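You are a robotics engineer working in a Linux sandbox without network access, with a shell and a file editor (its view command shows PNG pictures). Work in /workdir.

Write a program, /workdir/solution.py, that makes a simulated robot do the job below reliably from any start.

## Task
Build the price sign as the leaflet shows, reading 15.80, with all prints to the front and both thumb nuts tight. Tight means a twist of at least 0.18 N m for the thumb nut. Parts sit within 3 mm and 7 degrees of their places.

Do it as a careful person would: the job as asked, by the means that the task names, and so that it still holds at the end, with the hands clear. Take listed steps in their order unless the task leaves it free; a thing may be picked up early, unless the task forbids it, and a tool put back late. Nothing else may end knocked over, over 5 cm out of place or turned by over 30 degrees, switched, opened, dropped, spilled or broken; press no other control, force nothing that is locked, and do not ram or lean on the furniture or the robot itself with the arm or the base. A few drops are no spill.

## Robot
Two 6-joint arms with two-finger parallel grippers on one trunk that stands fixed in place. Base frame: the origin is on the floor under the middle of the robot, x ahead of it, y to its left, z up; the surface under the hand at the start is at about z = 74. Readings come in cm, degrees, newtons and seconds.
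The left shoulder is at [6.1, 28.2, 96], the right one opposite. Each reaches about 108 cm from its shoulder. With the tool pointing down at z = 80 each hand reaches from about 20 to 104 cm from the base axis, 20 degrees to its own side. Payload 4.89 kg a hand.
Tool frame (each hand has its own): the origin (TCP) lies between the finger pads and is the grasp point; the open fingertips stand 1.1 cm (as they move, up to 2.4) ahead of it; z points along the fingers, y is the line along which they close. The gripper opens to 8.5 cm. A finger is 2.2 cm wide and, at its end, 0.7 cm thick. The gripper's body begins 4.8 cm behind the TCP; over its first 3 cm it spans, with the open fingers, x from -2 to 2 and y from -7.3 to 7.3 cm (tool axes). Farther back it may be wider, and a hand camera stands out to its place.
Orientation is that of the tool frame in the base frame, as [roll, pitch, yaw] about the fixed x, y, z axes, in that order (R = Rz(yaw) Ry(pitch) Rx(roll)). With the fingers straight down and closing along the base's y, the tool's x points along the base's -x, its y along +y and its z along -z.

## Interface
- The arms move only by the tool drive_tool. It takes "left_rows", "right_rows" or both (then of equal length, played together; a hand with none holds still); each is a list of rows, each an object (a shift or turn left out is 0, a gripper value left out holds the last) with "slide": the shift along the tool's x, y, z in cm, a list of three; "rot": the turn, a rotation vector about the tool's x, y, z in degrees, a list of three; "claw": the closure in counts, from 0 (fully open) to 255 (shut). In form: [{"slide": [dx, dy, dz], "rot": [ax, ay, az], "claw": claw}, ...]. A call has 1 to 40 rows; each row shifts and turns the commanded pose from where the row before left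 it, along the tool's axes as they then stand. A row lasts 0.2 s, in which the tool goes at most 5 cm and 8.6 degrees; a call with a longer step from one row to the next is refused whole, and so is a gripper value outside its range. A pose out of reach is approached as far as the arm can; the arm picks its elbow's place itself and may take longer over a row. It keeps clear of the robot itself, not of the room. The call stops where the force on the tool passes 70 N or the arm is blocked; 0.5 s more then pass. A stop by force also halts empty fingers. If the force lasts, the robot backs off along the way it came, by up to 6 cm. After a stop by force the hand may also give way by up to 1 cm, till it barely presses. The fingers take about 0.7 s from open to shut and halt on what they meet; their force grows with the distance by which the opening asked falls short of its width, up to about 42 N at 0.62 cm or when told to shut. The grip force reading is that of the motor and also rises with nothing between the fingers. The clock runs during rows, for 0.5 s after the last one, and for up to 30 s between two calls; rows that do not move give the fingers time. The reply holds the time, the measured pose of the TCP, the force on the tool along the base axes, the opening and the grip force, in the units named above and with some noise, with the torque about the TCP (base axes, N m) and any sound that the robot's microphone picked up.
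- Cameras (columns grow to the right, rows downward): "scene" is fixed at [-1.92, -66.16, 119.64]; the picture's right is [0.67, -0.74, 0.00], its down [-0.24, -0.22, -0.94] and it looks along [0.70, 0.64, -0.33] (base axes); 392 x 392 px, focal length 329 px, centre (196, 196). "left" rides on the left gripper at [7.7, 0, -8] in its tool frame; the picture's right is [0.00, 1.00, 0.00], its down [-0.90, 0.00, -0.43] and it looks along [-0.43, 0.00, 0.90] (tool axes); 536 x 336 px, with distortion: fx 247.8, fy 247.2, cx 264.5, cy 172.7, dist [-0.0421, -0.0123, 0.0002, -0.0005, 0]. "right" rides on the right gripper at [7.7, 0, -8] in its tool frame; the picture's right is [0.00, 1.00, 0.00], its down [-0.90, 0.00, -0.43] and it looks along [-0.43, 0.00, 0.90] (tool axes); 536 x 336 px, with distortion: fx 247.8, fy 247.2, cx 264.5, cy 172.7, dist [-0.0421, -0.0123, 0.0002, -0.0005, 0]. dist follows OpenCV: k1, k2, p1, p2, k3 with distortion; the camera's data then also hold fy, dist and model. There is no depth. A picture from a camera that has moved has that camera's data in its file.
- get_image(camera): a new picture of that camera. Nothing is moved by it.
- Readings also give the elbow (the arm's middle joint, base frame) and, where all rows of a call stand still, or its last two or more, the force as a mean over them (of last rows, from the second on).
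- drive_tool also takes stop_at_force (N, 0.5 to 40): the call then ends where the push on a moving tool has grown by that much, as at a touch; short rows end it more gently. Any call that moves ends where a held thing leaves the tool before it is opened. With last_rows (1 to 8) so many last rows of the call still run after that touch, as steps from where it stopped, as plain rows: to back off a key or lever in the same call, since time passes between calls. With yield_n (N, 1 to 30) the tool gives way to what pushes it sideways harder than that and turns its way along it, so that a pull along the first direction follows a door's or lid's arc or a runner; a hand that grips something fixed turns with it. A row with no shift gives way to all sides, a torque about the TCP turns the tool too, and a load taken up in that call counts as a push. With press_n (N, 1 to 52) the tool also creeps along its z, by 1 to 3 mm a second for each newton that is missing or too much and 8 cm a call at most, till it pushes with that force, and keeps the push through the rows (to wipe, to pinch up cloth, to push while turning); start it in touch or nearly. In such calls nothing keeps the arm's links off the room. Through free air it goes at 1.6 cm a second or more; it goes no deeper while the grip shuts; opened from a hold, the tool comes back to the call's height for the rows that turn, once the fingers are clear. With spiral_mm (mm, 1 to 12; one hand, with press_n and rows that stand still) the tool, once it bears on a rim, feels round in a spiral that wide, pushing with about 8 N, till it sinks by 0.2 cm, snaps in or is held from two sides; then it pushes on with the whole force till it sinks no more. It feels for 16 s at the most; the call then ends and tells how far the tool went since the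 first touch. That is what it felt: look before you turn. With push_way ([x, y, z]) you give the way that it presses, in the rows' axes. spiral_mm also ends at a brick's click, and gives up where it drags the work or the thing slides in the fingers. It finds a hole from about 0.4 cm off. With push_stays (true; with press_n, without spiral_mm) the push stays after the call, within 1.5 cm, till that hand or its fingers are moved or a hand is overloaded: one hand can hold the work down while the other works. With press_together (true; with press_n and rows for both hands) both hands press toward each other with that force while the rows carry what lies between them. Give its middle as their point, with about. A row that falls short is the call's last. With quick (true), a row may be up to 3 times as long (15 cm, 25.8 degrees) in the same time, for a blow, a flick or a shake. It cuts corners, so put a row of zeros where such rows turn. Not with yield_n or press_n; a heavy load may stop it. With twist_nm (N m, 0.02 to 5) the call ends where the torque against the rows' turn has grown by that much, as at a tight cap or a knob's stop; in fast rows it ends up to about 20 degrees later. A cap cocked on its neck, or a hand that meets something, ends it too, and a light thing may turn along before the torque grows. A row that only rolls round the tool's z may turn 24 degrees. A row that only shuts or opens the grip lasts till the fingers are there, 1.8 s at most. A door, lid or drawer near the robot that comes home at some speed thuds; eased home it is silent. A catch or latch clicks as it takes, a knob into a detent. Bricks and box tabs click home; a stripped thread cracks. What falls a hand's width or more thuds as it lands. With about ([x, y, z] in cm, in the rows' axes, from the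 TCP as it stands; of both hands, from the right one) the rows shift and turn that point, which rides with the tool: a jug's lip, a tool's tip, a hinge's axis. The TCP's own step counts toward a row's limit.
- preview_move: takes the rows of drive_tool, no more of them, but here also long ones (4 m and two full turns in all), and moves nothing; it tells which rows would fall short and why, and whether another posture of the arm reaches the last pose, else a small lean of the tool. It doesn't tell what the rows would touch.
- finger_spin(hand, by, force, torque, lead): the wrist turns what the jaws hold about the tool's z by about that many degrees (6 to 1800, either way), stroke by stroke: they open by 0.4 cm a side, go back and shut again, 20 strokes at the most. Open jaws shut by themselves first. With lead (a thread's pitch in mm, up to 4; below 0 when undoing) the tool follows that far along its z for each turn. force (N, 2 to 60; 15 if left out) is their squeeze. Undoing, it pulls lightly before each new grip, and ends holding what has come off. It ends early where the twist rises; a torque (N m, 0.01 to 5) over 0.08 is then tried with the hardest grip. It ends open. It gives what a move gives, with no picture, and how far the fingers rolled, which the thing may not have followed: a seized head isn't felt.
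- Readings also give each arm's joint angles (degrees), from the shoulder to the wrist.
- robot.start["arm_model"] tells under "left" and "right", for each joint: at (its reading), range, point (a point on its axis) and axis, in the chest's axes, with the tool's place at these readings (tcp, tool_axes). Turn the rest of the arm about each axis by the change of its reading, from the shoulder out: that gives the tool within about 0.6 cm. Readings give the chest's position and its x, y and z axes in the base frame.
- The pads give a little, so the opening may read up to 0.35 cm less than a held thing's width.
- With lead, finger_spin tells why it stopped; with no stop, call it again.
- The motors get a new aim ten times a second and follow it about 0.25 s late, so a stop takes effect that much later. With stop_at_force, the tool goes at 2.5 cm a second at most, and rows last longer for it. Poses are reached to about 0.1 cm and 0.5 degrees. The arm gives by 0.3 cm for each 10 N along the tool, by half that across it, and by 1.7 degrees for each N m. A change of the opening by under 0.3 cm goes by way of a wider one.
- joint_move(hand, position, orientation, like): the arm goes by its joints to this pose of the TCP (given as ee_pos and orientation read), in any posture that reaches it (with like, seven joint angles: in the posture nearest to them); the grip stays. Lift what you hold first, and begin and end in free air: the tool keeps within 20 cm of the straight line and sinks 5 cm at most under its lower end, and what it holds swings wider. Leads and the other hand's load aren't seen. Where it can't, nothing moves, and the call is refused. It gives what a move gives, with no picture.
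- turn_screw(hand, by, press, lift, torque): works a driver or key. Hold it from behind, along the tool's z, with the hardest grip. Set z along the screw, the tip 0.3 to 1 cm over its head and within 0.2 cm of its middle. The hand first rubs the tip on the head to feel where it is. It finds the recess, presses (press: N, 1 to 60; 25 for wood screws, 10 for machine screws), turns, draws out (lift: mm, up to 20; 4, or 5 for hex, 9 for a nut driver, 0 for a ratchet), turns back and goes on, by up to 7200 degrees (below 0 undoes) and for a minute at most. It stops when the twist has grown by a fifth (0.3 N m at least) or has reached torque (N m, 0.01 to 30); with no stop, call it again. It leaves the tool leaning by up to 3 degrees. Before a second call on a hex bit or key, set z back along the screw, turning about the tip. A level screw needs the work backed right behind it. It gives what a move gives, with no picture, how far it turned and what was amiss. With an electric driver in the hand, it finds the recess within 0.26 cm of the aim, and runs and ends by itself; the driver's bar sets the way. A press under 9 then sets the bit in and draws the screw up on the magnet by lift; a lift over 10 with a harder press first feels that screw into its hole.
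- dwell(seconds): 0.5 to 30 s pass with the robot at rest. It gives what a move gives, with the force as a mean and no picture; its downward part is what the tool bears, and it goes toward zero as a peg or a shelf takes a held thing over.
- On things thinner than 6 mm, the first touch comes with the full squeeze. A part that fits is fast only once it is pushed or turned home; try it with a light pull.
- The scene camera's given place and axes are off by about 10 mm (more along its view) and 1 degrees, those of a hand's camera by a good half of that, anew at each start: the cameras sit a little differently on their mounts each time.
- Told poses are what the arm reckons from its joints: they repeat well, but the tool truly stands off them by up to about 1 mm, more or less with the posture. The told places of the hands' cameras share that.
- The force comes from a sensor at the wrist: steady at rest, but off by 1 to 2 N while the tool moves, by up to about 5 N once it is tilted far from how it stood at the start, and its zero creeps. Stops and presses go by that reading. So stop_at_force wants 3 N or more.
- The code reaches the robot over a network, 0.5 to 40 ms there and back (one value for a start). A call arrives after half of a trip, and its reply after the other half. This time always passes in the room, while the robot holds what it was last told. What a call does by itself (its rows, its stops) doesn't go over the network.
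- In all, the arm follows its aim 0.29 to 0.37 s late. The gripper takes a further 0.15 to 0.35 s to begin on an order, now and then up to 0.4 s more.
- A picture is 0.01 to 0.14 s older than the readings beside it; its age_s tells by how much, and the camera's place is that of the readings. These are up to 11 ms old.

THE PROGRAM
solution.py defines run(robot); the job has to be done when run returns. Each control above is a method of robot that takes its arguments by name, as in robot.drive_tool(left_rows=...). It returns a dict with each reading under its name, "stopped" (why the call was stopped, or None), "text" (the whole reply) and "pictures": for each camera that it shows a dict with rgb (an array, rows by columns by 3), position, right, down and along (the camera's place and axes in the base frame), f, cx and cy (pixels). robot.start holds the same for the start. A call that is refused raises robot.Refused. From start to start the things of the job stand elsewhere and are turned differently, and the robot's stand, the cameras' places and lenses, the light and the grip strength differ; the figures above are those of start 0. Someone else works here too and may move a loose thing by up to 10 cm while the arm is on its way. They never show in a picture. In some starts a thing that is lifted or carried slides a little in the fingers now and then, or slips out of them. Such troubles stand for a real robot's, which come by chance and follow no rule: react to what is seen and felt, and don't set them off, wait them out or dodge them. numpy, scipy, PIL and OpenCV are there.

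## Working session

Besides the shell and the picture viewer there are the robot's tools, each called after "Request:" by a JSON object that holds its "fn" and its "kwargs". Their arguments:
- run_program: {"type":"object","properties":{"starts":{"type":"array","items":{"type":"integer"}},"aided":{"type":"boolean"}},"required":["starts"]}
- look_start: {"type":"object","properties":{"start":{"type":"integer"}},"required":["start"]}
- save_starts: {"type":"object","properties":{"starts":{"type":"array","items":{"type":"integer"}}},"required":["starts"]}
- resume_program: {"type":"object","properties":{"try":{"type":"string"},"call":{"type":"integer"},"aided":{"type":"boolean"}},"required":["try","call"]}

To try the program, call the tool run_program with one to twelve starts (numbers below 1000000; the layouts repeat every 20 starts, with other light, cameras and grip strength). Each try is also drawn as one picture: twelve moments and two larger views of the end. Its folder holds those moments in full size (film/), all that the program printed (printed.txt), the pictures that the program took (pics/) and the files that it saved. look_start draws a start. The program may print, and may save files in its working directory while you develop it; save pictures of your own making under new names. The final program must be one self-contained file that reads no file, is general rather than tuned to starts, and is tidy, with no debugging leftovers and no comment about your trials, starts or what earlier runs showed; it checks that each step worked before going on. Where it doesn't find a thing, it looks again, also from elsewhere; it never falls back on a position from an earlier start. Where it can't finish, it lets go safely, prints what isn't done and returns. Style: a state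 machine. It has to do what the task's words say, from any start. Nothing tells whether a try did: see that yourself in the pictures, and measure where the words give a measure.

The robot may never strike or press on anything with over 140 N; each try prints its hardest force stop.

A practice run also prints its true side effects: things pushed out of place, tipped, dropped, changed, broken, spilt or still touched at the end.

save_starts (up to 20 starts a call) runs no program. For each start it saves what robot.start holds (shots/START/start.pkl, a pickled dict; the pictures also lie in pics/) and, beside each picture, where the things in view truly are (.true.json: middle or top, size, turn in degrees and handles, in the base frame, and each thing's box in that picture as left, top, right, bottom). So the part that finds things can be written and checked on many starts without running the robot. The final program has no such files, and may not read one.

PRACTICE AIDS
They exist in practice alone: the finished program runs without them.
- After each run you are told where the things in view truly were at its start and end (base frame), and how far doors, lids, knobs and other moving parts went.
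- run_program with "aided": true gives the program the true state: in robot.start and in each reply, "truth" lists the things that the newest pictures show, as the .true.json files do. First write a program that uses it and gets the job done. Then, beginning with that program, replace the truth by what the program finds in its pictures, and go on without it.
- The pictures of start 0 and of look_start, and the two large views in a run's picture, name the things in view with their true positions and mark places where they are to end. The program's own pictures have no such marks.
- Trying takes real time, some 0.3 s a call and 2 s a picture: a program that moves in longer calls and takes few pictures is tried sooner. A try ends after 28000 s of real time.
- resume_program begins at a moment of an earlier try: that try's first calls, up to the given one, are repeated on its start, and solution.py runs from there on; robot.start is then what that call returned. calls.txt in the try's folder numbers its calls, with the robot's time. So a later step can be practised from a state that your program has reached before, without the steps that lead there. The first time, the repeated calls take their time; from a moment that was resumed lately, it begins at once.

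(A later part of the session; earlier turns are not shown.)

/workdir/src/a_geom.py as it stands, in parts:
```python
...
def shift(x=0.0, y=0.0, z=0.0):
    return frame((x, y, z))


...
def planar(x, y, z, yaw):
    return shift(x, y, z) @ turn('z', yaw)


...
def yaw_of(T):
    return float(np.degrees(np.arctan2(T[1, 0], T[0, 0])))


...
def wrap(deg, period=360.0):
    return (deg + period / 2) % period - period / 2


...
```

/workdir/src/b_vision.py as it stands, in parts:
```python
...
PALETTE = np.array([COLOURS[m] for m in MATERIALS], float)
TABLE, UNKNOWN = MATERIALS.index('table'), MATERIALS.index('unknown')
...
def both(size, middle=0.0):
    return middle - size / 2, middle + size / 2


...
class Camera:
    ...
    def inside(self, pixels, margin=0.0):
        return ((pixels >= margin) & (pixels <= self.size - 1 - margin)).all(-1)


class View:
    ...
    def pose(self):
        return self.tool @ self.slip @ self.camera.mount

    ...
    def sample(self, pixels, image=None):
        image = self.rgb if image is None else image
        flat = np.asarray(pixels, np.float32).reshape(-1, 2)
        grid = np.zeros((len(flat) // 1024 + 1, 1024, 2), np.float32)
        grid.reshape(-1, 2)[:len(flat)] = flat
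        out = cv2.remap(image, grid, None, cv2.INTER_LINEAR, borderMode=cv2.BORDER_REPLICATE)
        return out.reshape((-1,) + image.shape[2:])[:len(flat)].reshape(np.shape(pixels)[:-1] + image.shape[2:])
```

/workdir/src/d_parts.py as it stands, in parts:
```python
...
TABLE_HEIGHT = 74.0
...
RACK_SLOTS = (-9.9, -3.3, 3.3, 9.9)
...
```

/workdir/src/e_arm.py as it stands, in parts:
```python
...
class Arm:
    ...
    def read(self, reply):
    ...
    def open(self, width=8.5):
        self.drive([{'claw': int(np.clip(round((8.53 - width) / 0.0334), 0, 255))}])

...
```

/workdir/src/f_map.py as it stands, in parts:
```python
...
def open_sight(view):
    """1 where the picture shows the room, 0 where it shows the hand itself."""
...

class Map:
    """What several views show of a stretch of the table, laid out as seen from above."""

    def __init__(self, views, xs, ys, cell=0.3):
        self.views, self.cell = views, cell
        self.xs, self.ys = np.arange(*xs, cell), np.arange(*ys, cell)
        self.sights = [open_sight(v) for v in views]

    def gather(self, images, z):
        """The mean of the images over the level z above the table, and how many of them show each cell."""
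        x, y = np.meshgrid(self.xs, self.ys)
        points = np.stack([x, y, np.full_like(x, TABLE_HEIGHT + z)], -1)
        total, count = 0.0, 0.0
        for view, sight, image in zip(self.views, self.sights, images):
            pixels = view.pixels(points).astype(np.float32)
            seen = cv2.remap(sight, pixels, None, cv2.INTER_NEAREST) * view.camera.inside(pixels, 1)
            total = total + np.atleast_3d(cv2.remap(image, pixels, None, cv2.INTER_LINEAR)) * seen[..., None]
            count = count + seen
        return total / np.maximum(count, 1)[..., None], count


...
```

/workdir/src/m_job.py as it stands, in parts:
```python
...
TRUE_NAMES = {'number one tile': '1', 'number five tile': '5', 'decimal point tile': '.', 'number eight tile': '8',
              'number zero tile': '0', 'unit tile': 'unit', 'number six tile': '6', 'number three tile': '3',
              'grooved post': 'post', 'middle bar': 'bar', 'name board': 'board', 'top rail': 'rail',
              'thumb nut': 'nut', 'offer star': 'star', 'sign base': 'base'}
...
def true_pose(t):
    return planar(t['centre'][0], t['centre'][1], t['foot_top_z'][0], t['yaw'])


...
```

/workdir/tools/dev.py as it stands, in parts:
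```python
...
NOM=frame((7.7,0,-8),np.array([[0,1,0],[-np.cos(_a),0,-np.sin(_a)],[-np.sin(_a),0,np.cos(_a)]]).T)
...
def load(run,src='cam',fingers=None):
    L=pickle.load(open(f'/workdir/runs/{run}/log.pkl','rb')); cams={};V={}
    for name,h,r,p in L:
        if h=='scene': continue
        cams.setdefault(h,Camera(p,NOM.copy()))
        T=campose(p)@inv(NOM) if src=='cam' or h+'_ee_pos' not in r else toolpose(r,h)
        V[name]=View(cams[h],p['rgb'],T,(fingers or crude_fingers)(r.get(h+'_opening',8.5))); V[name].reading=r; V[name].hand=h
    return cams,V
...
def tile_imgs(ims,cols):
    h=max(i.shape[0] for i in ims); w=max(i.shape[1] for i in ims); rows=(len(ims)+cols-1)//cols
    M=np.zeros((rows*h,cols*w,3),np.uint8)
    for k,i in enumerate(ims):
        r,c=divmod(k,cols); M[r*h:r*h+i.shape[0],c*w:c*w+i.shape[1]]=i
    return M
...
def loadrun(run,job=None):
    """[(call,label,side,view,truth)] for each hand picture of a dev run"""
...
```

Request:
{"fn": "run_program", "kwargs": {"starts": [1,2,3,5,6,7], "aided": true}}

```text
start 1: the program ran to its end; ended at 54 s after 34 calls; force stops 0; side effects: none; picture: runs/017_start1/film.png
truly, at the start (base frame, cm): sign base middle [64.1, -3.5, 76.2], turned -92.0 degrees; number one tile middle [45.8, 21.0, 78.3], turned -106.0 degrees; number five tile middle [64.2, 25.4, 78.3], turned -106.0 degrees; decimal point tile middle [44.0, 14.6, 78.3], turned -106.0 degrees; number eight tile middle [69.5, 44.5, 78.3], turned -106.0 degrees; number zero tile middle [47.6, 27.3, 78.3], turned -106.0 degrees; unit tile middle [67.8, 38.1, 78.3], turned -106.0 degrees; grooved post middle [54.9, -35.1, 84.0], turned -79.0 degrees; grooved post middle [56.3, -42.0, 84.0], turned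 101.0 degrees; middle bar middle [49.5, -3.8, 74.7], turned 104.0 degrees; name board middle [69.7, -34.5, 78.4], turned -99.0 degrees; top rail middle [77.2, 6.2, 75.3], turned 111.0 degrees; offer star middle [80.4, 32.4, 79.2], turned -60.0 degrees; thumb nut middle [50.8, -21.9, 74.8], turned -37.0 degrees; thumb nut middle [60.8, -26.9, 74.8], turned -116.0 degrees; number six tile middle [49.4, 33.7, 78.3], turned -106.0 degrees
truly, at the end (base frame, cm): sign base middle [64.1, -3.5, 76.2], turned -92.0 degrees; number one tile middle [45.8, 21.0, 78.3], turned -106.0 degrees; number five tile middle [64.2, 25.4, 78.3], turned -106.0 degrees; decimal point tile middle [44.0, 14.6, 78.3], turned -106.0 degrees; number eight tile middle [69.5, 44.5, 78.3], turned -106.0 degrees; number zero tile middle [47.6, 27.3, 78.3], turned -106.0 degrees; unit tile middle [67.8, 38.1, 78.3], turned -106.0 degrees; grooved post middle [54.9, -35.1, 84.0], turned -79.0 degrees; grooved post middle [56.3, -42.0, 84.0], turned 101.0 degrees; middle bar middle [49.5, -3.8, 74.7], turned 104.0 degrees; name board middle [69.7, -34.5, 78.4], turned -99.0 degrees; top rail middle [77.2, 6.2, 75.3], turned 111.0 degrees; offer star middle [80.4, 32.4, 79.2], turned -60.0 degrees; thumb nut middle [50.8, -21.9, 74.8], turned -37.0 degrees; thumb nut middle [60.8, -26.9, 74.8], turned -116.0 degrees; number six tile middle [49.4, 33.7, 78.3], turned -106.0 degrees
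CRASH find 1 UnboundLocalError: cannot access local variable 'yaw' where it is not associated with a value
calls 34 pictures 16 real 31 own 1 clock 53.9

start 2: the program ran to its end; ended at 30 s after 21 calls; force stops 0; side effects: none; picture: runs/017_start2/film.png
truly, at the start (base frame, cm): sign base middle [59.4, -0.4, 76.2], turned -97.0 degrees; number one tile middle [57.3, 32.7, 78.3], turned -90.0 degrees; number five tile middle [64.9, 22.3, 78.3], turned -90.0 degrees; decimal point tile middle [57.2, 26.1, 78.3], turned -90.0 degrees; number eight tile middle [64.8, 42.1, 78.3], turned -90.0 degrees; number zero tile middle [57.3, 39.3, 78.3], turned -90.0 degrees; unit tile middle [64.9, 35.5, 78.3], turned -90.0 degrees; grooved post middle [57.4, -31.6, 84.0], turned -98.0 degrees; grooved post middle [56.5, -38.5, 84.0], turned 82.0 degrees; middle bar middle [47.1, -15.3, 74.7], turned -101.0 degrees; name board middle [80.7, -29.1, 78.4], turned -100.0 degrees; top rail middle [71.1, 0.4, 75.3], turned -94.0 degrees; offer star middle [83.0, 18.0, 79.2], turned -95.0 degrees; thumb nut middle [61.6, -22.4, 74.8], turned 124.0 degrees; thumb nut middle [78.9, -12.1, 74.8], turned 10.0 degrees; number six tile middle [57.3, 45.9, 78.3], turned -90.0 degrees
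truly, at the end (base frame, cm): sign base middle [59.4, -0.4, 76.2], turned -97.0 degrees; number one tile middle [57.3, 32.7, 78.3], turned -90.0 degrees; number five tile middle [64.9, 22.3, 78.3], turned -90.0 degrees; decimal point tile middle [57.2, 26.1, 78.3], turned -90.0 degrees; number eight tile middle [64.8, 42.1, 78.3], turned -90.0 degrees; number zero tile middle [57.3, 39.3, 78.3], turned -90.0 degrees; unit tile middle [64.9, 35.5, 78.3], turned -90.0 degrees; grooved post middle [57.4, -31.6, 84.0], turned -98.0 degrees; grooved post middle [56.5, -38.5, 84.0], turned 82.0 degrees; middle bar middle [47.1, -15.3, 74.7], turned -101.0 degrees; name board middle [80.7, -29.1, 78.4], turned -100.0 degrees; top rail middle [71.1, 0.4, 75.3], turned -94.0 degrees; offer star middle [83.0, 18.0, 79.2], turned -95.0 degrees; thumb nut middle [61.6, -22.4, 74.8], turned 124.0 degrees; thumb nut middle [78.9, -12.1, 74.8], turned 10.0 degrees; number three tile middle [64.9, 28.9, 78.3], turned -90.0 degrees
CRASH find 1 UnboundLocalError: cannot access local variable 'yaw' where it is not associated with a value
calls 21 pictures 10 real 18 own 1 clock 30.1

start 3: the program ran to its end; ended at 20 s after 16 calls; force stops 0; side effects: none; picture: runs/017_start3/film.png
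truly, at the start (base frame, cm): sign base middle [59.7, 0.3, 76.2], turned -91.0 degrees; number one tile middle [45.1, 28.6, 78.3], turned -91.0 degrees; number five tile middle [63.3, 24.3, 78.3], turned -85.0 degrees; decimal point tile middle [45.0, 22.0, 78.3], turned -91.0 degrees; number eight tile middle [61.7, 44.0, 78.3], turned -85.0 degrees; number zero tile middle [45.3, 35.2, 78.3], turned -91.0 degrees; unit tile middle [62.3, 37.5, 78.3], turned -85.0 degrees; grooved post middle [51.5, -34.4, 84.0], turned -102.0 degrees; grooved post middle [50.1, -41.3, 84.0], turned 78.0 degrees; middle bar middle [42.0, -15.7, 74.7], turned 43.0 degrees; name board middle [76.2, -34.2, 78.4], turned -101.0 degrees; top rail middle [76.4, 2.2, 75.3], turned 70.0 degrees; offer star middle [86.8, 24.9, 79.2], turned -105.0 degrees; thumb nut middle [58.8, -24.6, 74.8], turned -100.0 degrees; thumb nut middle [65.0, -22.8, 74.8], turned -45.0 degrees; number three tile middle [62.8, 30.9, 78.3], turned -85.0 degrees
truly, at the end (base frame, cm): sign base middle [59.7, 0.3, 76.2], turned -91.0 degrees; number one tile middle [45.1, 28.6, 78.3], turned -91.0 degrees; number five tile middle [63.3, 24.3, 78.3], turned -85.0 degrees; decimal point tile middle [45.0, 22.0, 78.3], turned -91.0 degrees; number eight tile middle [61.7, 44.0, 78.3], turned -85.0 degrees; number zero tile middle [45.3, 35.2, 78.3], turned -91.0 degrees; unit tile middle [62.3, 37.5, 78.3], turned -85.0 degrees; grooved post middle [51.5, -34.4, 84.0], turned -102.0 degrees; grooved post middle [50.1, -41.3, 84.0], turned 78.0 degrees; middle bar middle [42.0, -15.7, 74.7], turned 43.0 degrees; name board middle [76.2, -34.2, 78.4], turned -101.0 degrees; top rail middle [76.4, 2.2, 75.3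], turned 70.0 degrees; offer star middle [86.8, 24.9, 79.2], turned -105.0 degrees; thumb nut middle [58.8, -24.6, 74.8], turned -100.0 degrees; thumb nut middle [65.0, -22.8, 74.8], turned -45.0 degrees; number six tile middle [45.5, 41.8, 78.3], turned -91.0 degrees
CRASH calibrate  <run_path>.Trouble: the right arm has no free way to [ 35. -48. 112.]
calls 16 pictures 8 real 15 own 1 clock 20.0

start 5: the program ran to its end; ended at 55 s after 34 calls; force stops 0; side effects: none; picture: runs/017_start5/film.png
truly, at the start (base frame, cm): sign base middle [67.5, -1.2, 76.2], turned -83.0 degrees; number one tile middle [51.9, 30.0, 78.3], turned -59.0 degrees; number five tile middle [66.8, 21.9, 78.3], turned -98.0 degrees; decimal point tile middle [55.3, 24.3, 78.3], turned -59.0 degrees; number eight tile middle [69.4, 41.5, 78.3], turned -98.0 degrees; number zero tile middle [48.6, 35.7, 78.3], turned -59.0 degrees; unit tile middle [68.5, 35.0, 78.3], turned -98.0 degrees; grooved post middle [67.2, -37.9, 84.0], turned -114.0 degrees; grooved post middle [64.3, -44.3, 84.0], turned 66.0 degrees; middle bar middle [44.8, 0.2, 74.7], turned -165.0 degrees; name board middle [82.2, -34.0, 78.4], turned -97.0 degrees; top rail middle [79.0, -1.1, 75.3], turned 82.0 degrees; offer star middle [80.4, 27.4, 79.2], turned -124.0 degrees; thumb nut middle [54.7, -16.7, 74.8], turned -156.0 degrees; thumb nut middle [61.2, -24.7, 74.8], turned -103.0 degrees; number three tile middle [67.6, 28.5, 78.3], turned -98.0 degrees
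truly, at the end (base frame, cm): sign base middle [67.5, -1.2, 76.2], turned -83.0 degrees; number one tile middle [51.9, 30.0, 78.3], turned -59.0 degrees; number five tile middle [66.8, 21.9, 78.3], turned -98.0 degrees; decimal point tile middle [55.3, 24.3, 78.3], turned -59.0 degrees; number eight tile middle [69.4, 41.5, 78.3], turned -98.0 degrees; number zero tile middle [48.6, 35.7, 78.3], turned -59.0 degrees; unit tile middle [68.5, 35.0, 78.3], turned -98.0 degrees; grooved post middle [67.2, -37.9, 84.0], turned -114.0 degrees; grooved post middle [64.3, -44.3, 84.0], turned 66.0 degrees; middle bar middle [44.8, 0.2, 74.7], turned -165.0 degrees; name board middle [82.2, -34.0, 78.4], turned -97.0 degrees; top rail middle [79.0, -1.1, 75.3], turned 82.0 degrees; offer star middle [80.4, 27.4, 79.2], turned -124.0 degrees; thumb nut middle [54.7, -16.7, 74.8], turned -156.0 degrees; thumb nut middle [61.2, -24.7, 74.8], turned -103.0 degrees; number six tile middle [45.2, 41.3, 78.3], turned -59.0 degrees
CRASH find 1 UnboundLocalError: cannot access local variable 'yaw' where it is not associated with a value
calls 34 pictures 16 real 31 own 1 clock 54.6

start 6: the program ran to its end; ended at 49 s after 33 calls; force stops 0; side effects: none; picture: runs/017_start6/film.png
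truly, at the start (base frame, cm): sign base middle [63.0, 4.1, 76.2], turned -82.0 degrees; number one tile middle [44.9, 34.4, 78.3], turned -115.0 degrees; number five tile middle [59.7, 29.5, 78.3], turned -106.0 degrees; decimal point tile middle [42.1, 28.5, 78.3], turned -115.0 degrees; number eight tile middle [65.2, 48.5, 78.3], turned -106.0 degrees; number zero tile middle [47.7, 40.4, 78.3], turned -115.0 degrees; unit tile middle [63.4, 42.2, 78.3], turned -106.0 degrees; grooved post middle [39.2, -19.5, 84.0], turned -84.0 degrees; grooved post middle [39.9, -26.5, 84.0], turned 96.0 degrees; middle bar middle [43.8, 3.9, 74.7], turned 138.0 degrees; name board middle [73.2, -31.0, 78.4], turned -105.0 degrees; top rail middle [76.1, 12.4, 75.3], turned -83.0 degrees; offer star middle [76.7, 36.5, 79.2], turned -57.0 degrees; thumb nut middle [55.8, -22.5, 74.8], turned 48.0 degrees; thumb nut middle [56.5, -16.7, 74.8], turned -71.0 degrees; number six tile middle [50.5, 46.4, 78.3], turned -115.0 degrees
truly, at the end (base frame, cm): sign base middle [63.0, 4.1, 76.2], turned -82.0 degrees; number one tile middle [44.9, 34.4, 78.3], turned -115.0 degrees; number five tile middle [59.7, 29.5, 78.3], turned -106.0 degrees; decimal point tile middle [42.1, 28.5, 78.3], turned -115.0 degrees; number eight tile middle [65.2, 48.5, 78.3], turned -106.0 degrees; number zero tile middle [47.7, 40.4, 78.3], turned -115.0 degrees; unit tile middle [63.4, 42.2, 78.3], turned -106.0 degrees; grooved post middle [39.2, -19.5, 84.0], turned -84.0 degrees; grooved post middle [39.9, -26.5, 84.0], turned 96.0 degrees; middle bar middle [43.8, 3.9, 74.7], turned 138.0 degrees; name board middle [73.2, -31.0, 78.4], turned -105.0 degrees; top rail middle [76.1,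 12.4, 75.3], turned -83.0 degrees; offer star middle [76.7, 36.5, 79.2], turned -57.0 degrees; thumb nut middle [55.8, -22.5, 74.8], turned 48.0 degrees; thumb nut middle [56.5, -16.7, 74.8], turned -71.0 degrees; leaflet middle [92.4, 3.5, 87.3], turned -90.0 degrees
CRASH find 1 UnboundLocalError: cannot access local variable 'yaw' where it is not associated with a value
calls 33 pictures 16 real 29 own 1 clock 49.3

start 7: the program ran to its end; ended at 31 s after 21 calls; force stops 0; side effects: none; picture: runs/017_start7/film.png
truly, at the start (base frame, cm): sign base middle [61.3, 7.3, 76.2], turned -90.0 degrees; number one tile middle [41.6, 30.1, 78.3], turned -91.0 degrees; number five tile middle [65.4, 31.3, 78.3], turned -87.0 degrees; decimal point tile middle [41.5, 23.5, 78.3], turned -91.0 degrees; number eight tile middle [64.4, 51.1, 78.3], turned -87.0 degrees; number zero tile middle [41.7, 36.7, 78.3], turned -91.0 degrees; unit tile middle [64.8, 44.5, 78.3], turned -87.0 degrees; grooved post middle [44.6, -26.3, 84.0], turned -67.0 degrees; grooved post middle [47.3, -32.8, 84.0], turned 113.0 degrees; middle bar middle [43.6, 5.8, 74.7], turned -63.0 degrees; name board middle [77.9, -26.0, 78.4], turned -91.0 degrees; top rail middle [76.8, 16.2, 75.3], turned -68.0 degrees; offer star middle [80.5, 39.8, 79.2], turned -89.0 degrees; thumb nut middle [71.5, -3.4, 74.8], turned 21.0 degrees; thumb nut middle [79.3, -8.3, 74.8], turned 30.0 degrees; number three tile middle [65.1, 37.9, 78.3], turned -87.0 degrees
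truly, at the end (base frame, cm): sign base middle [61.3, 7.3, 76.2], turned -90.0 degrees; number one tile middle [41.6, 30.1, 78.3], turned -91.0 degrees; number five tile middle [65.4, 31.3, 78.3], turned -87.0 degrees; decimal point tile middle [41.5, 23.5, 78.3], turned -91.0 degrees; number eight tile middle [64.4, 51.1, 78.3], turned -87.0 degrees; number zero tile middle [41.7, 36.7, 78.3], turned -91.0 degrees; unit tile middle [64.8, 44.5, 78.3], turned -87.0 degrees; grooved post middle [44.6, -26.3, 84.0], turned -67.0 degrees; grooved post middle [47.3, -32.8, 84.0], turned 113.0 degrees; middle bar middle [43.6, 5.8, 74.7], turned -63.0 degrees; name board middle [77.9, -26.0, 78.4], turned -91.0 degrees; top rail middle [76.8, 16.2, 75.3], turned -68.0 degrees; offer star middle [80.5, 39.8, 79.2], turned -89.0 degrees; thumb nut middle [71.5, -3.4, 74.8], turned 21.0 degrees; thumb nut middle [79.3, -8.3, 74.8], turned 30.0 degrees; near tile holder middle [41.7, 33.4, 75.0], turned -91.0 degrees
CRASH find 1 UnboundLocalError: cannot access local variable 'yaw' where it is not associated with a value
calls 21 pictures 10 real 19 own 1 clock 30.8
```

```bash
cd /workdir; grep edges runs/017*/notes.txt; cat > tools/t11.py <<'E'
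exec(open('/workdir/tools/dev.py').read())
V=[v for v in loadrun('017_start6') if v.label.startswith('survey')]
cv2.imwrite('v/a.png',tile_imgs([v.rgb.astype(np.uint8)[...,::-1] for v in V],3))
E
python tools/t11.py
```

```text
runs/017_start1/notes.txt:    edges 108.4 57.0
runs/017_start2/notes.txt:    edges 68.0 59.4
runs/017_start3/notes.txt:    edges 64.8 59.0
runs/017_start5/notes.txt:    edges 106.0 56.6
runs/017_start6/notes.txt:    edges 103.2 63.0
runs/017_start7/notes.txt:    edges 68.8 67.8
```

View /workdir/v/a.png

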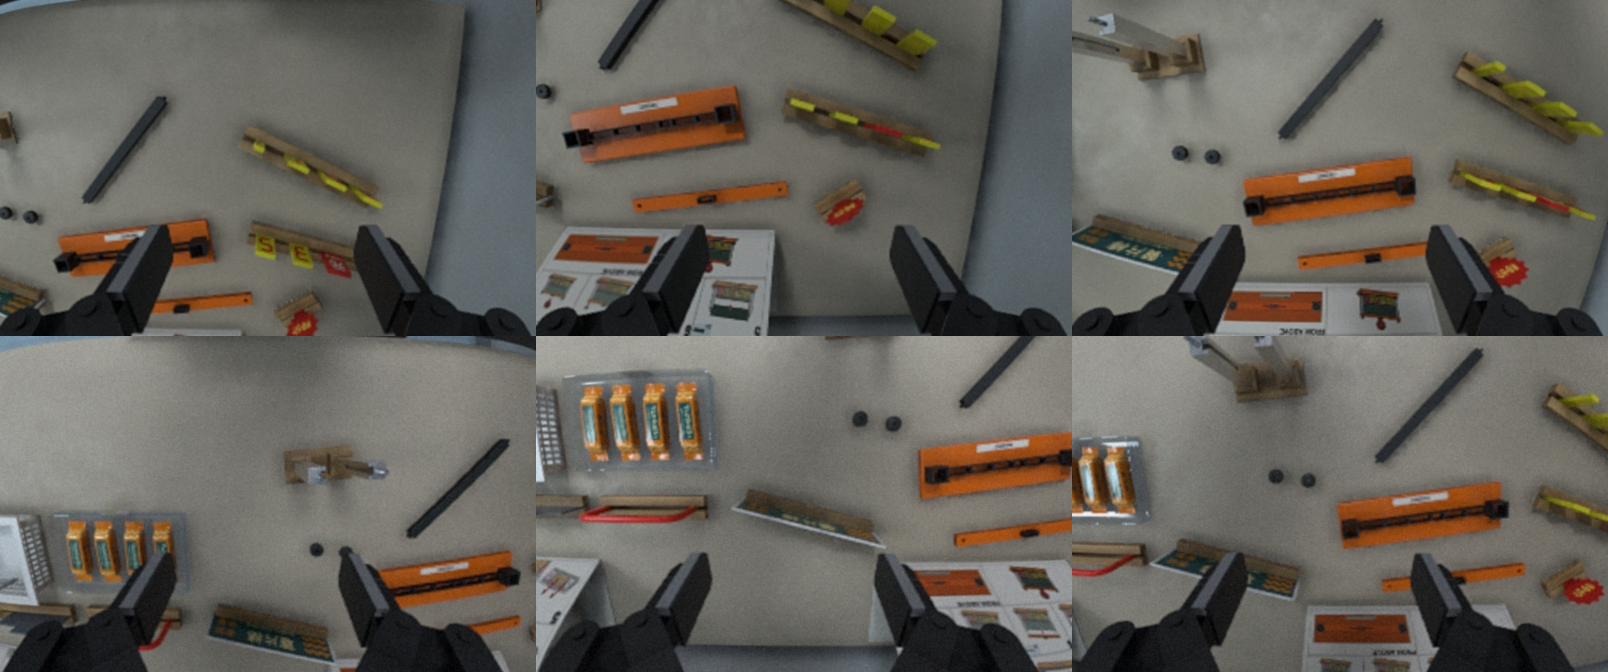

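```bash
cd /workdir; python - <<'E'
s=open('src/f_map.py').read()
s=s[:s.index("class Map:")]+'''def ramp(value, low, high):
    return np.clip((value - low) / (high - low), 0, 1)


def tints(rgb):
    """How much each pixel, balanced on the table's colour, looks like each of the kit's colours (0 to 1)."""
    r, g, b = np.moveaxis(rgb, -1, 0)
    total = r + g + b + 20
    warm, ruddy = (r - b) / total - 0.045, (r - g) / total - 0.016
    depth, hue = np.hypot(warm, ruddy), np.degrees(np.arctan2(ruddy, warm))

    def around(middle, width):
        return ramp(np.abs(hue - middle), width + 5, width)

    yellow, red = ramp(depth, 0.08, 0.22) * around(-2, 12), ramp(depth, 0.12, 0.35) * around(52, 11)
    plain = ramp(depth, 0.2, 0.11)
    return {'orange': ramp(depth, 0.2, 0.4) * around(31, 6), 'yellow': yellow, 'red': red,
            'print': np.maximum(ramp(depth, 0.15, 0.3) * around(25, 38) * (1 - around(28, 4)), yellow),
            'wood': ramp(depth, 0.04, 0.11) * ramp(depth, 0.36, 0.28) * around(22, 9),
            'teal': ramp(-ruddy, 0.04, 0.12), 'cool': ramp(-warm, 0.015, 0.04), 'plain': plain,
            'dark': ramp(total, 370, 250) * plain * ramp(-warm, 0.0, 0.03)}


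def table_colour(views):
    """The colour that the table has in these views."""
    return np.median(np.vstack([v.sample(pixels)[v.camera.inside(pixels) & (v.sample(pixels, open_sight(v)) > 0.9)]
                                for v in views for pixels in [v.pixels(TABLE_SPOTS)]]), 0)


TABLE_SPOTS = np.array([(x, y, TABLE_HEIGHT) for x in range(30, 80, 2) for y in range(-50, 52, 2)], float)


class Patch:
    """A rectangle at height z that should have a tint, which a ring round it (from that far out) should lack."""

    def __init__(self, tint, z, xs, ys, ring=0.5):
        self.tint, self.z, self.xs, self.ys, self.ring = tint, z, xs, ys, ring

    def kernel(self, yaw, cell):
        reach = np.hypot(np.abs(self.xs).max(), np.abs(self.ys).max()) + (self.ring or 0) + 2
        ticks = np.arange(-int(reach / cell), int(reach / cell) + 1) * cell
        c, s = np.cos(np.radians(yaw)), np.sin(np.radians(yaw))
        x, y = c * ticks + s * ticks[:, None], c * ticks[:, None] - s * ticks
        outside = np.maximum(np.maximum(self.xs[0] - x, x - self.xs[1]), np.maximum(self.ys[0] - y, y - self.ys[1]))
        inner = ramp(outside, cell / 2, -cell / 2)
        if self.ring is None:
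            return (inner / inner.sum()).astype(np.float32)
        ring = ramp(np.abs(outside - self.ring - 0.6), 0.6 + cell / 2, 0.6 - cell / 2)
        return (inner / inner.sum() - ring / ring.sum()).astype(np.float32)


class Map:
    """What several views show of a stretch of the table, laid out as seen from above."""

    def __init__(self, views, xs, ys, cell=0.4):
        self.views, self.cell = views, cell
        self.xs, self.ys = np.arange(*xs, cell), np.arange(*ys, cell)
        self.sights = [open_sight(v) for v in views]
        self.tints = [tints(cv2.GaussianBlur(v.rgb, (0, 0), 0.8)) for v in views]
        self.levels = {}

    def layer(self, tint, z):
        """The mean of a tint over the level z above the table; masked where no view shows it."""
        if z not in self.levels:
            x, y = np.meshgrid(self.xs, self.ys)
            points = np.stack([x, y, np.full_like(x, TABLE_HEIGHT + z)], -1)
            self.levels[z] = []
            for view, sight in zip(self.views, self.sights):
                pixels = view.pixels(points).astype(np.float32)
                nearness = (40 / np.linalg.norm(points - view.pose[:3, 3], axis=2)) ** 2
                self.levels[z].append((pixels, cv2.remap(sight, pixels, None, cv2.INTER_NEAREST) * nearness))
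        total = sum(cv2.remap(image[tint], pixels, None, cv2.INTER_LINEAR) * weight
                    for image, (pixels, weight) in zip(self.tints, self.levels[z]))
        weights = sum(weight for _, weight in self.levels[z])
        return np.ma.array(total / np.maximum(weights, 1e-3), np.float32, mask=weights < 1e-3)

    def search(self, patches, yaws, count=1, apart=5.0, allowed=None):
        """The best places for a pattern of patches, as (score, pose on the table)."""
        layers = [self.layer(p.tint, p.z).filled(0) for p in patches]
        best, turned = np.full(layers[0].shape, -1.0), np.zeros(layers[0].shape)
        for yaw in yaws:
            scores = [cv2.filter2D(layer, -1, p.kernel(yaw, self.cell), borderType=cv2.BORDER_CONSTANT)
                      for p, layer in zip(patches, layers)]
            score = np.prod(np.maximum(scores, 0.02), 0) ** (1 / len(patches))
            turned[score > best] = yaw
            best = np.maximum(best, score)
        x, y = np.meshgrid(self.xs, self.ys)
        if allowed is not None:
            best[~allowed(x, y)] = -1
        found = []
        for _ in range(count):
            k = np.unravel_index(best.argmax(), best.shape)
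            found.append((float(best[k]), planar(x[k], y[k], TABLE_HEIGHT, turned[k])))
            best[np.hypot(x - x[k], y - y[k]) < apart] = -1
        return found


def table_edges(views):
    """Where the table ends at the back (x) and on the left (y); far away if no edge shows."""
    area = Map(views, (30, 135), (25, 90))
    cool = area.layer('cool', 0.0)

    def edge(values, places):
        profile = np.ma.median(values, axis=1)
        steps = np.convolve(np.ma.diff(profile).filled(0), np.ones(5), 'same')
        return places[steps.argmax()] if steps.max() > 0.25 else 150.0

    left = edge(cool[:, area.xs < 95], area.ys)
    return edge(cool[area.ys < left - 2].T, area.xs), left


HALF_TURN, FULL_TURN = range(-180, 0, 3), range(-180, 180, 3)
PATTERNS = {
    'base': ([Patch('orange', 1.5, both(30.3), both(8.9)), Patch('plain', 1.5, both(10), both(1.1, -3.4), None)], FULL_TURN),
    'rail': ([Patch('orange', 1.2, both(29.2), both(2.4))], HALF_TURN),
    'bar': ([Patch('dark', 1.2, both(24.4), both(1.8)), Patch('plain', 1.2, both(24.4), both(6), None)], HALF_TURN),
    'nut': ([Patch('dark', 1.2, both(2.1), both(2.1)), Patch('plain', 1.2, both(6), both(6), None)], (0,)),
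    'tiles': ([Patch('wood', 2.0, both(26), both(4.4))] +
              [Patch('print', 6.0, both(2.6, x), both(0.8), None) for x in RACK_SLOTS], HALF_TURN),
    'star': ([Patch('wood', 2.0, both(9), both(4.4)), Patch('red', 6.0, both(6), both(0.6), None)], HALF_TURN),
    'board': ([Patch('wood', 2.0, both(24), both(4.4)), Patch('teal', 6.0, both(24), both(0.6), None)], HALF_TURN),
    'posts': ([Patch('wood', 0.8, both(12), both(6))], HALF_TURN),
    'leaflet': ([Patch('cool', 0.3, both(42), (0, 4), 0.3)], range(-114, -65, 3)),
}
'''
open('src/f_map.py','w').write(s)
E
cat >> tools/dev.py <<'E'
import json
def start_truth(s):
    T={}
    for c in ('scene','right','left'):
        for t in json.load(open(f'/workdir/shots/{s%20}/pics/000_{c}.true.json'))['things']: T[(t['name'],tuple(t['centre']))]=t
    out={}
    for (n,_),t in T.items():
        if n in TRUE_NAMES: out.setdefault(TRUE_NAMES[n],[]).append(true_pose(t))
    return out
def survey_views(run):
    V=[v for v in loadrun(run) if v.label.startswith('survey')][:6]
    for h in ('left','right'):
        W=[v for v in V if v.side==h]
        for v in W: v.rgb=cv2.imread(v.file)[...,::-1].astype(np.float32)
        g=PALETTE[TABLE]/table_colour(W)
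        for v in W: v.rgb=(v.rgb*g).astype(np.float32)
    return V
E
cat > tools/t12.py <<'E'
exec(open('/workdir/tools/dev.py').read())
for run in sys.argv[1:]:
    s=int(run.split('start')[1]); V=survey_views(run); T=start_truth(s); t0=time.time()
    for v in V: v.camera.mount=NOM.copy()
    back,left=table_edges(V); A=Map(V,(25,back-2),(-56,left-1))
    ref={'base':T['base'],'rail':T['rail'],'bar':T['bar'],'nut':T['nut'],'tiles':[T['1'][0]@shift(-3.3),T['unit'][0]@shift(3.3)],'star':T['star'],'board':T['board'],'posts':[T['post'][0]@shift(3.5)],'leaflet':[]}
    out=f'{s}: edges {back:.0f} {left:.0f}'
    for name,(P,yaws) in PATTERNS.items():
        n=len(ref[name]); F=A.search(P,yaws,n+1,8 if name!='nut' else 3); out+=f' | {name}'
        for k,(sc,T1) in enumerate(F):
            if k<n:
                R=min(ref[name],key=lambda R:np.linalg.norm(R[:2,3]-T1[:2,3])); out+=f" {sc:.2f}({np.linalg.norm(R[:2,3]-T1[:2,3]):.1f},{0 if name=='nut' else wrap(yaw_of(R)-yaw_of(T1),360 if name=='base' else 180):.0f})"
            else: out+=f' >{sc:.2f}'+(f'@{T1[0,3]:.0f},{T1[1,3]:.0f},{yaw_of(T1):.0f}' if n==0 or sc>.7*F[n-1][0] else '')
    print(out,round(time.time()-t0,1))
ims=[(np.clip(A.layer(t,z).filled(.5),0,1)*255).astype(np.uint8).T[::-1,::-1] for t,z in (('orange',1.5),('dark',1.2),('wood',2),('print',6),('red',6),('teal',6),('cool',.3),('plain',1.2))]
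cv2.imwrite('v/a.png',tile_imgs([cv2.resize(np.dstack([i]*3),None,fx=1.4,fy=1.4) for i in ims],4))
E
python tools/t12.py 017_start{1,2,3,5,7,6}
```

```text
1: edges 108 57 | base 0.76(0.1,1) >0.62@92,-14,-93 | rail 0.87(0.3,0) >0.70@67,-3,-93 | bar 0.89(0.4,-1) >0.70@52,-12,-75 | nut 0.92(0.2,0) 0.91(0.4,0) >0.80@52,-14,0 | tiles 0.80(0.6,-1) 0.78(0.5,-1) >0.31 | star 0.66(1.1,-3) >0.51@68,38,-108 | board 0.31(1.5,-3) >0.21 | posts 0.48(0.2,-1) >0.46@80,33,-69 | leaflet >0.42@87,-1,-87 3.9
2: edges 108 59 | base 0.74(0.6,-1) >0.61@92,-7,-87 | rail 0.77(0.6,-1) >0.72@62,-0,-96 | bar 0.85(0.1,-2) >0.68@46,-23,-99 | nut 0.92(0.1,0) 0.91(0.4,0) >0.79@45,-26,0 | tiles 0.84(0.5,0) 0.80(0.4,0) >0.33 | star 0.69(1.2,-8) >0.57@65,36,-90 | board 0.37(1.1,-1) >0.26@79,-36,-93 | posts 0.52(0.3,1) >0.50@83,19,-90 | leaflet >0.39@87,-1,-93 3.9
3: edges 108 59 | base 0.72(0.3,-1) >0.60@90,-13,-90 | rail 0.80(0.6,-2) >0.77@63,1,-90 | bar 0.73(0.7,-2) >0.67@95,11,-21 | nut 0.86(1.0,0) 0.85(0.8,0) >0.78@99,-14,0 | tiles 0.84(0.5,-1) 0.78(0.6,-1) >0.33 | star 0.73(1.6,-6) >0.55@62,38,-84 | board 0.37(1.0,1) >0.26@74,-43,-93 | posts 0.50(1.0,0) >0.50@87,25,-105 | leaflet >0.40@86,-3,-93 4.0
5: edges 106 56 | base 0.75(0.6,1) >0.57@94,-18,99 | rail 0.68(9.2,-14) >0.67@78,-2,-96 | bar 0.89(1.0,0) >0.70@52,2,-165 | nut 0.88(0.9,0) 0.87(0.8,0) >0.81@55,3,0 | tiles 0.80(1.0,1) 0.78(0.8,1) >0.38 | star 0.51(1.7,14) >0.45@68,34,-102 | board 0.42(1.6,2) >0.29@79,-42,-96 | posts 0.67(0.9,0) >0.47@83,-28,-93 | leaflet >0.39@84,-28,-99 3.8
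7: edges 108 67 | base 0.78(0.5,0) >0.66@93,1,-87 | rail 0.89(0.6,1) >0.75@65,7,-90 | bar 0.94(0.3,0) >0.76@47,-2,-63 | nut 0.94(0.7,0) 0.94(0.7,0) >0.84@39,15,0 | tiles 0.84(1.1,-1) 0.79(1.3,0) >0.33 | star 0.67(1.2,-11) >0.54@65,44,-90 | board 0.37(1.5,-4) >0.28@77,-35,-87 | posts 0.63(37.7,20) >0.59@46,-30,-69 | leaflet >0.43@88,8,-90 4.1
6: edges 103 62 | base 0.76(0.9,-1) >0.61@87,-10,-96 | rail 0.83(0.9,1) >0.76@66,4,-81 | bar 0.87(0.3,0) >0.69@50,-2,-42 | nut 0.92(0.5,0) 0.92(0.3,0) >0.77@52,-4,0 | tiles 0.83(0.6,-1) 0.82(0.4,2) >0.36 | star 0.58(1.3,-6) >0.57@64,42,-108 | board 0.31(0.3,0) >0.23@71,-40,-90 | posts 0.50(0.7,0) >0.44@77,36,-57 | leaflet >0.34@82,3,-93 3.7
```

View /workdir/v/a.png

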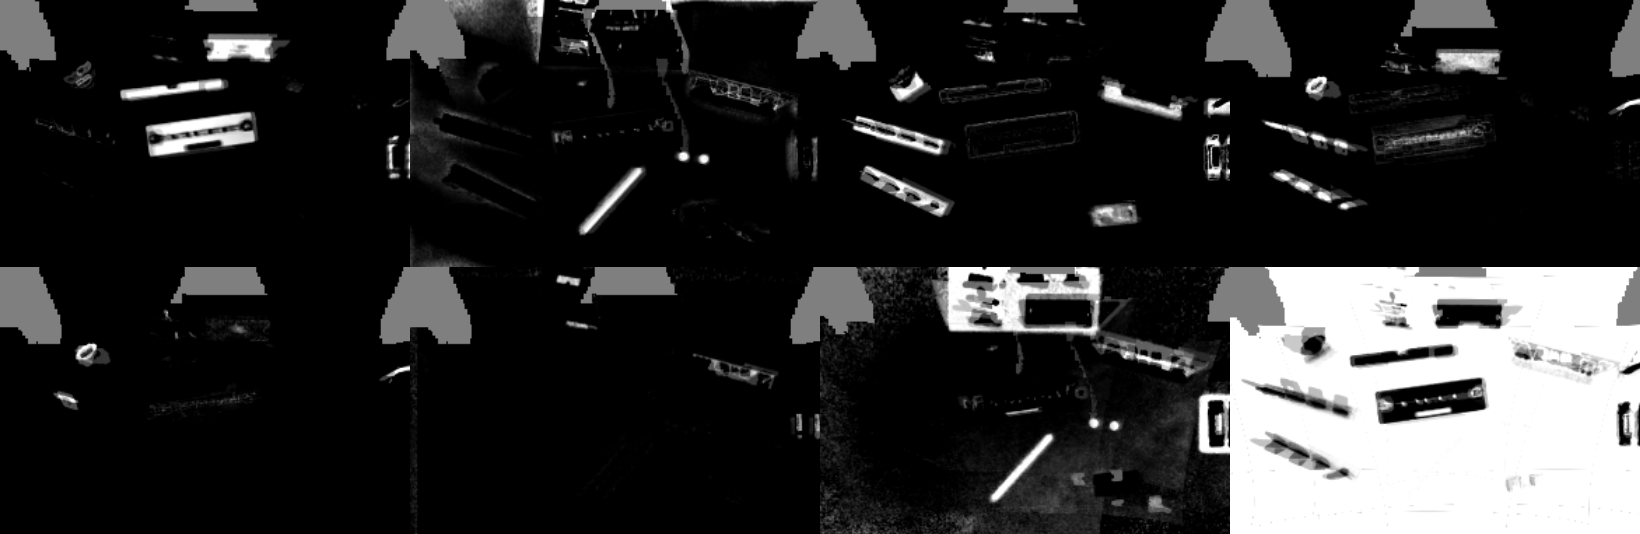

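```bash
cd /workdir; ls; wc -l src/* tools/*; cat build.sh
```

```text
build.sh
lib0.py
pics
runs
shots
solution.py
src
start0
tools
v
x1.py
   68 src/a_geom.py
  164 src/b_vision.py
  166 src/c_fit.py
   86 src/d_parts.py
  294 src/e_arm.py
  137 src/f_map.py
  310 src/m_job.py
   89 src/z_dev.py
  142 tools/dev.py
   12 tools/mont.py
   30 tools/t1.py
   10 tools/t10.py
    3 tools/t11.py
   16 tools/t12.py
   33 tools/t2.py
   13 tools/t3.py
   40 tools/t4.py
   28 tools/t5.py
   10 tools/t6.py
   10 tools/t7.py
    8 tools/t8.py
   14 tools/t9.py
    8 tools/truth.py
 1691 total
#!/bin/bash
# build.sh [resume-state] [stop-expression] [extra file]
cd /workdir
{ cat src/[a-w]_*.py; cat src/z_dev.py; [ -n "$3" ] && cat $3
echo "RESUME = '$1'"; echo "STOP = lambda job: ${2:-False}"; echo "DUMP = ('choose', 'align', 'insert', 'recover', 'find', 'tighten')"; } > solution.py
python -m pyflakes solution.py 2>/dev/null | head; python -c "import ast;ast.parse(open('solution.py').read())"
```

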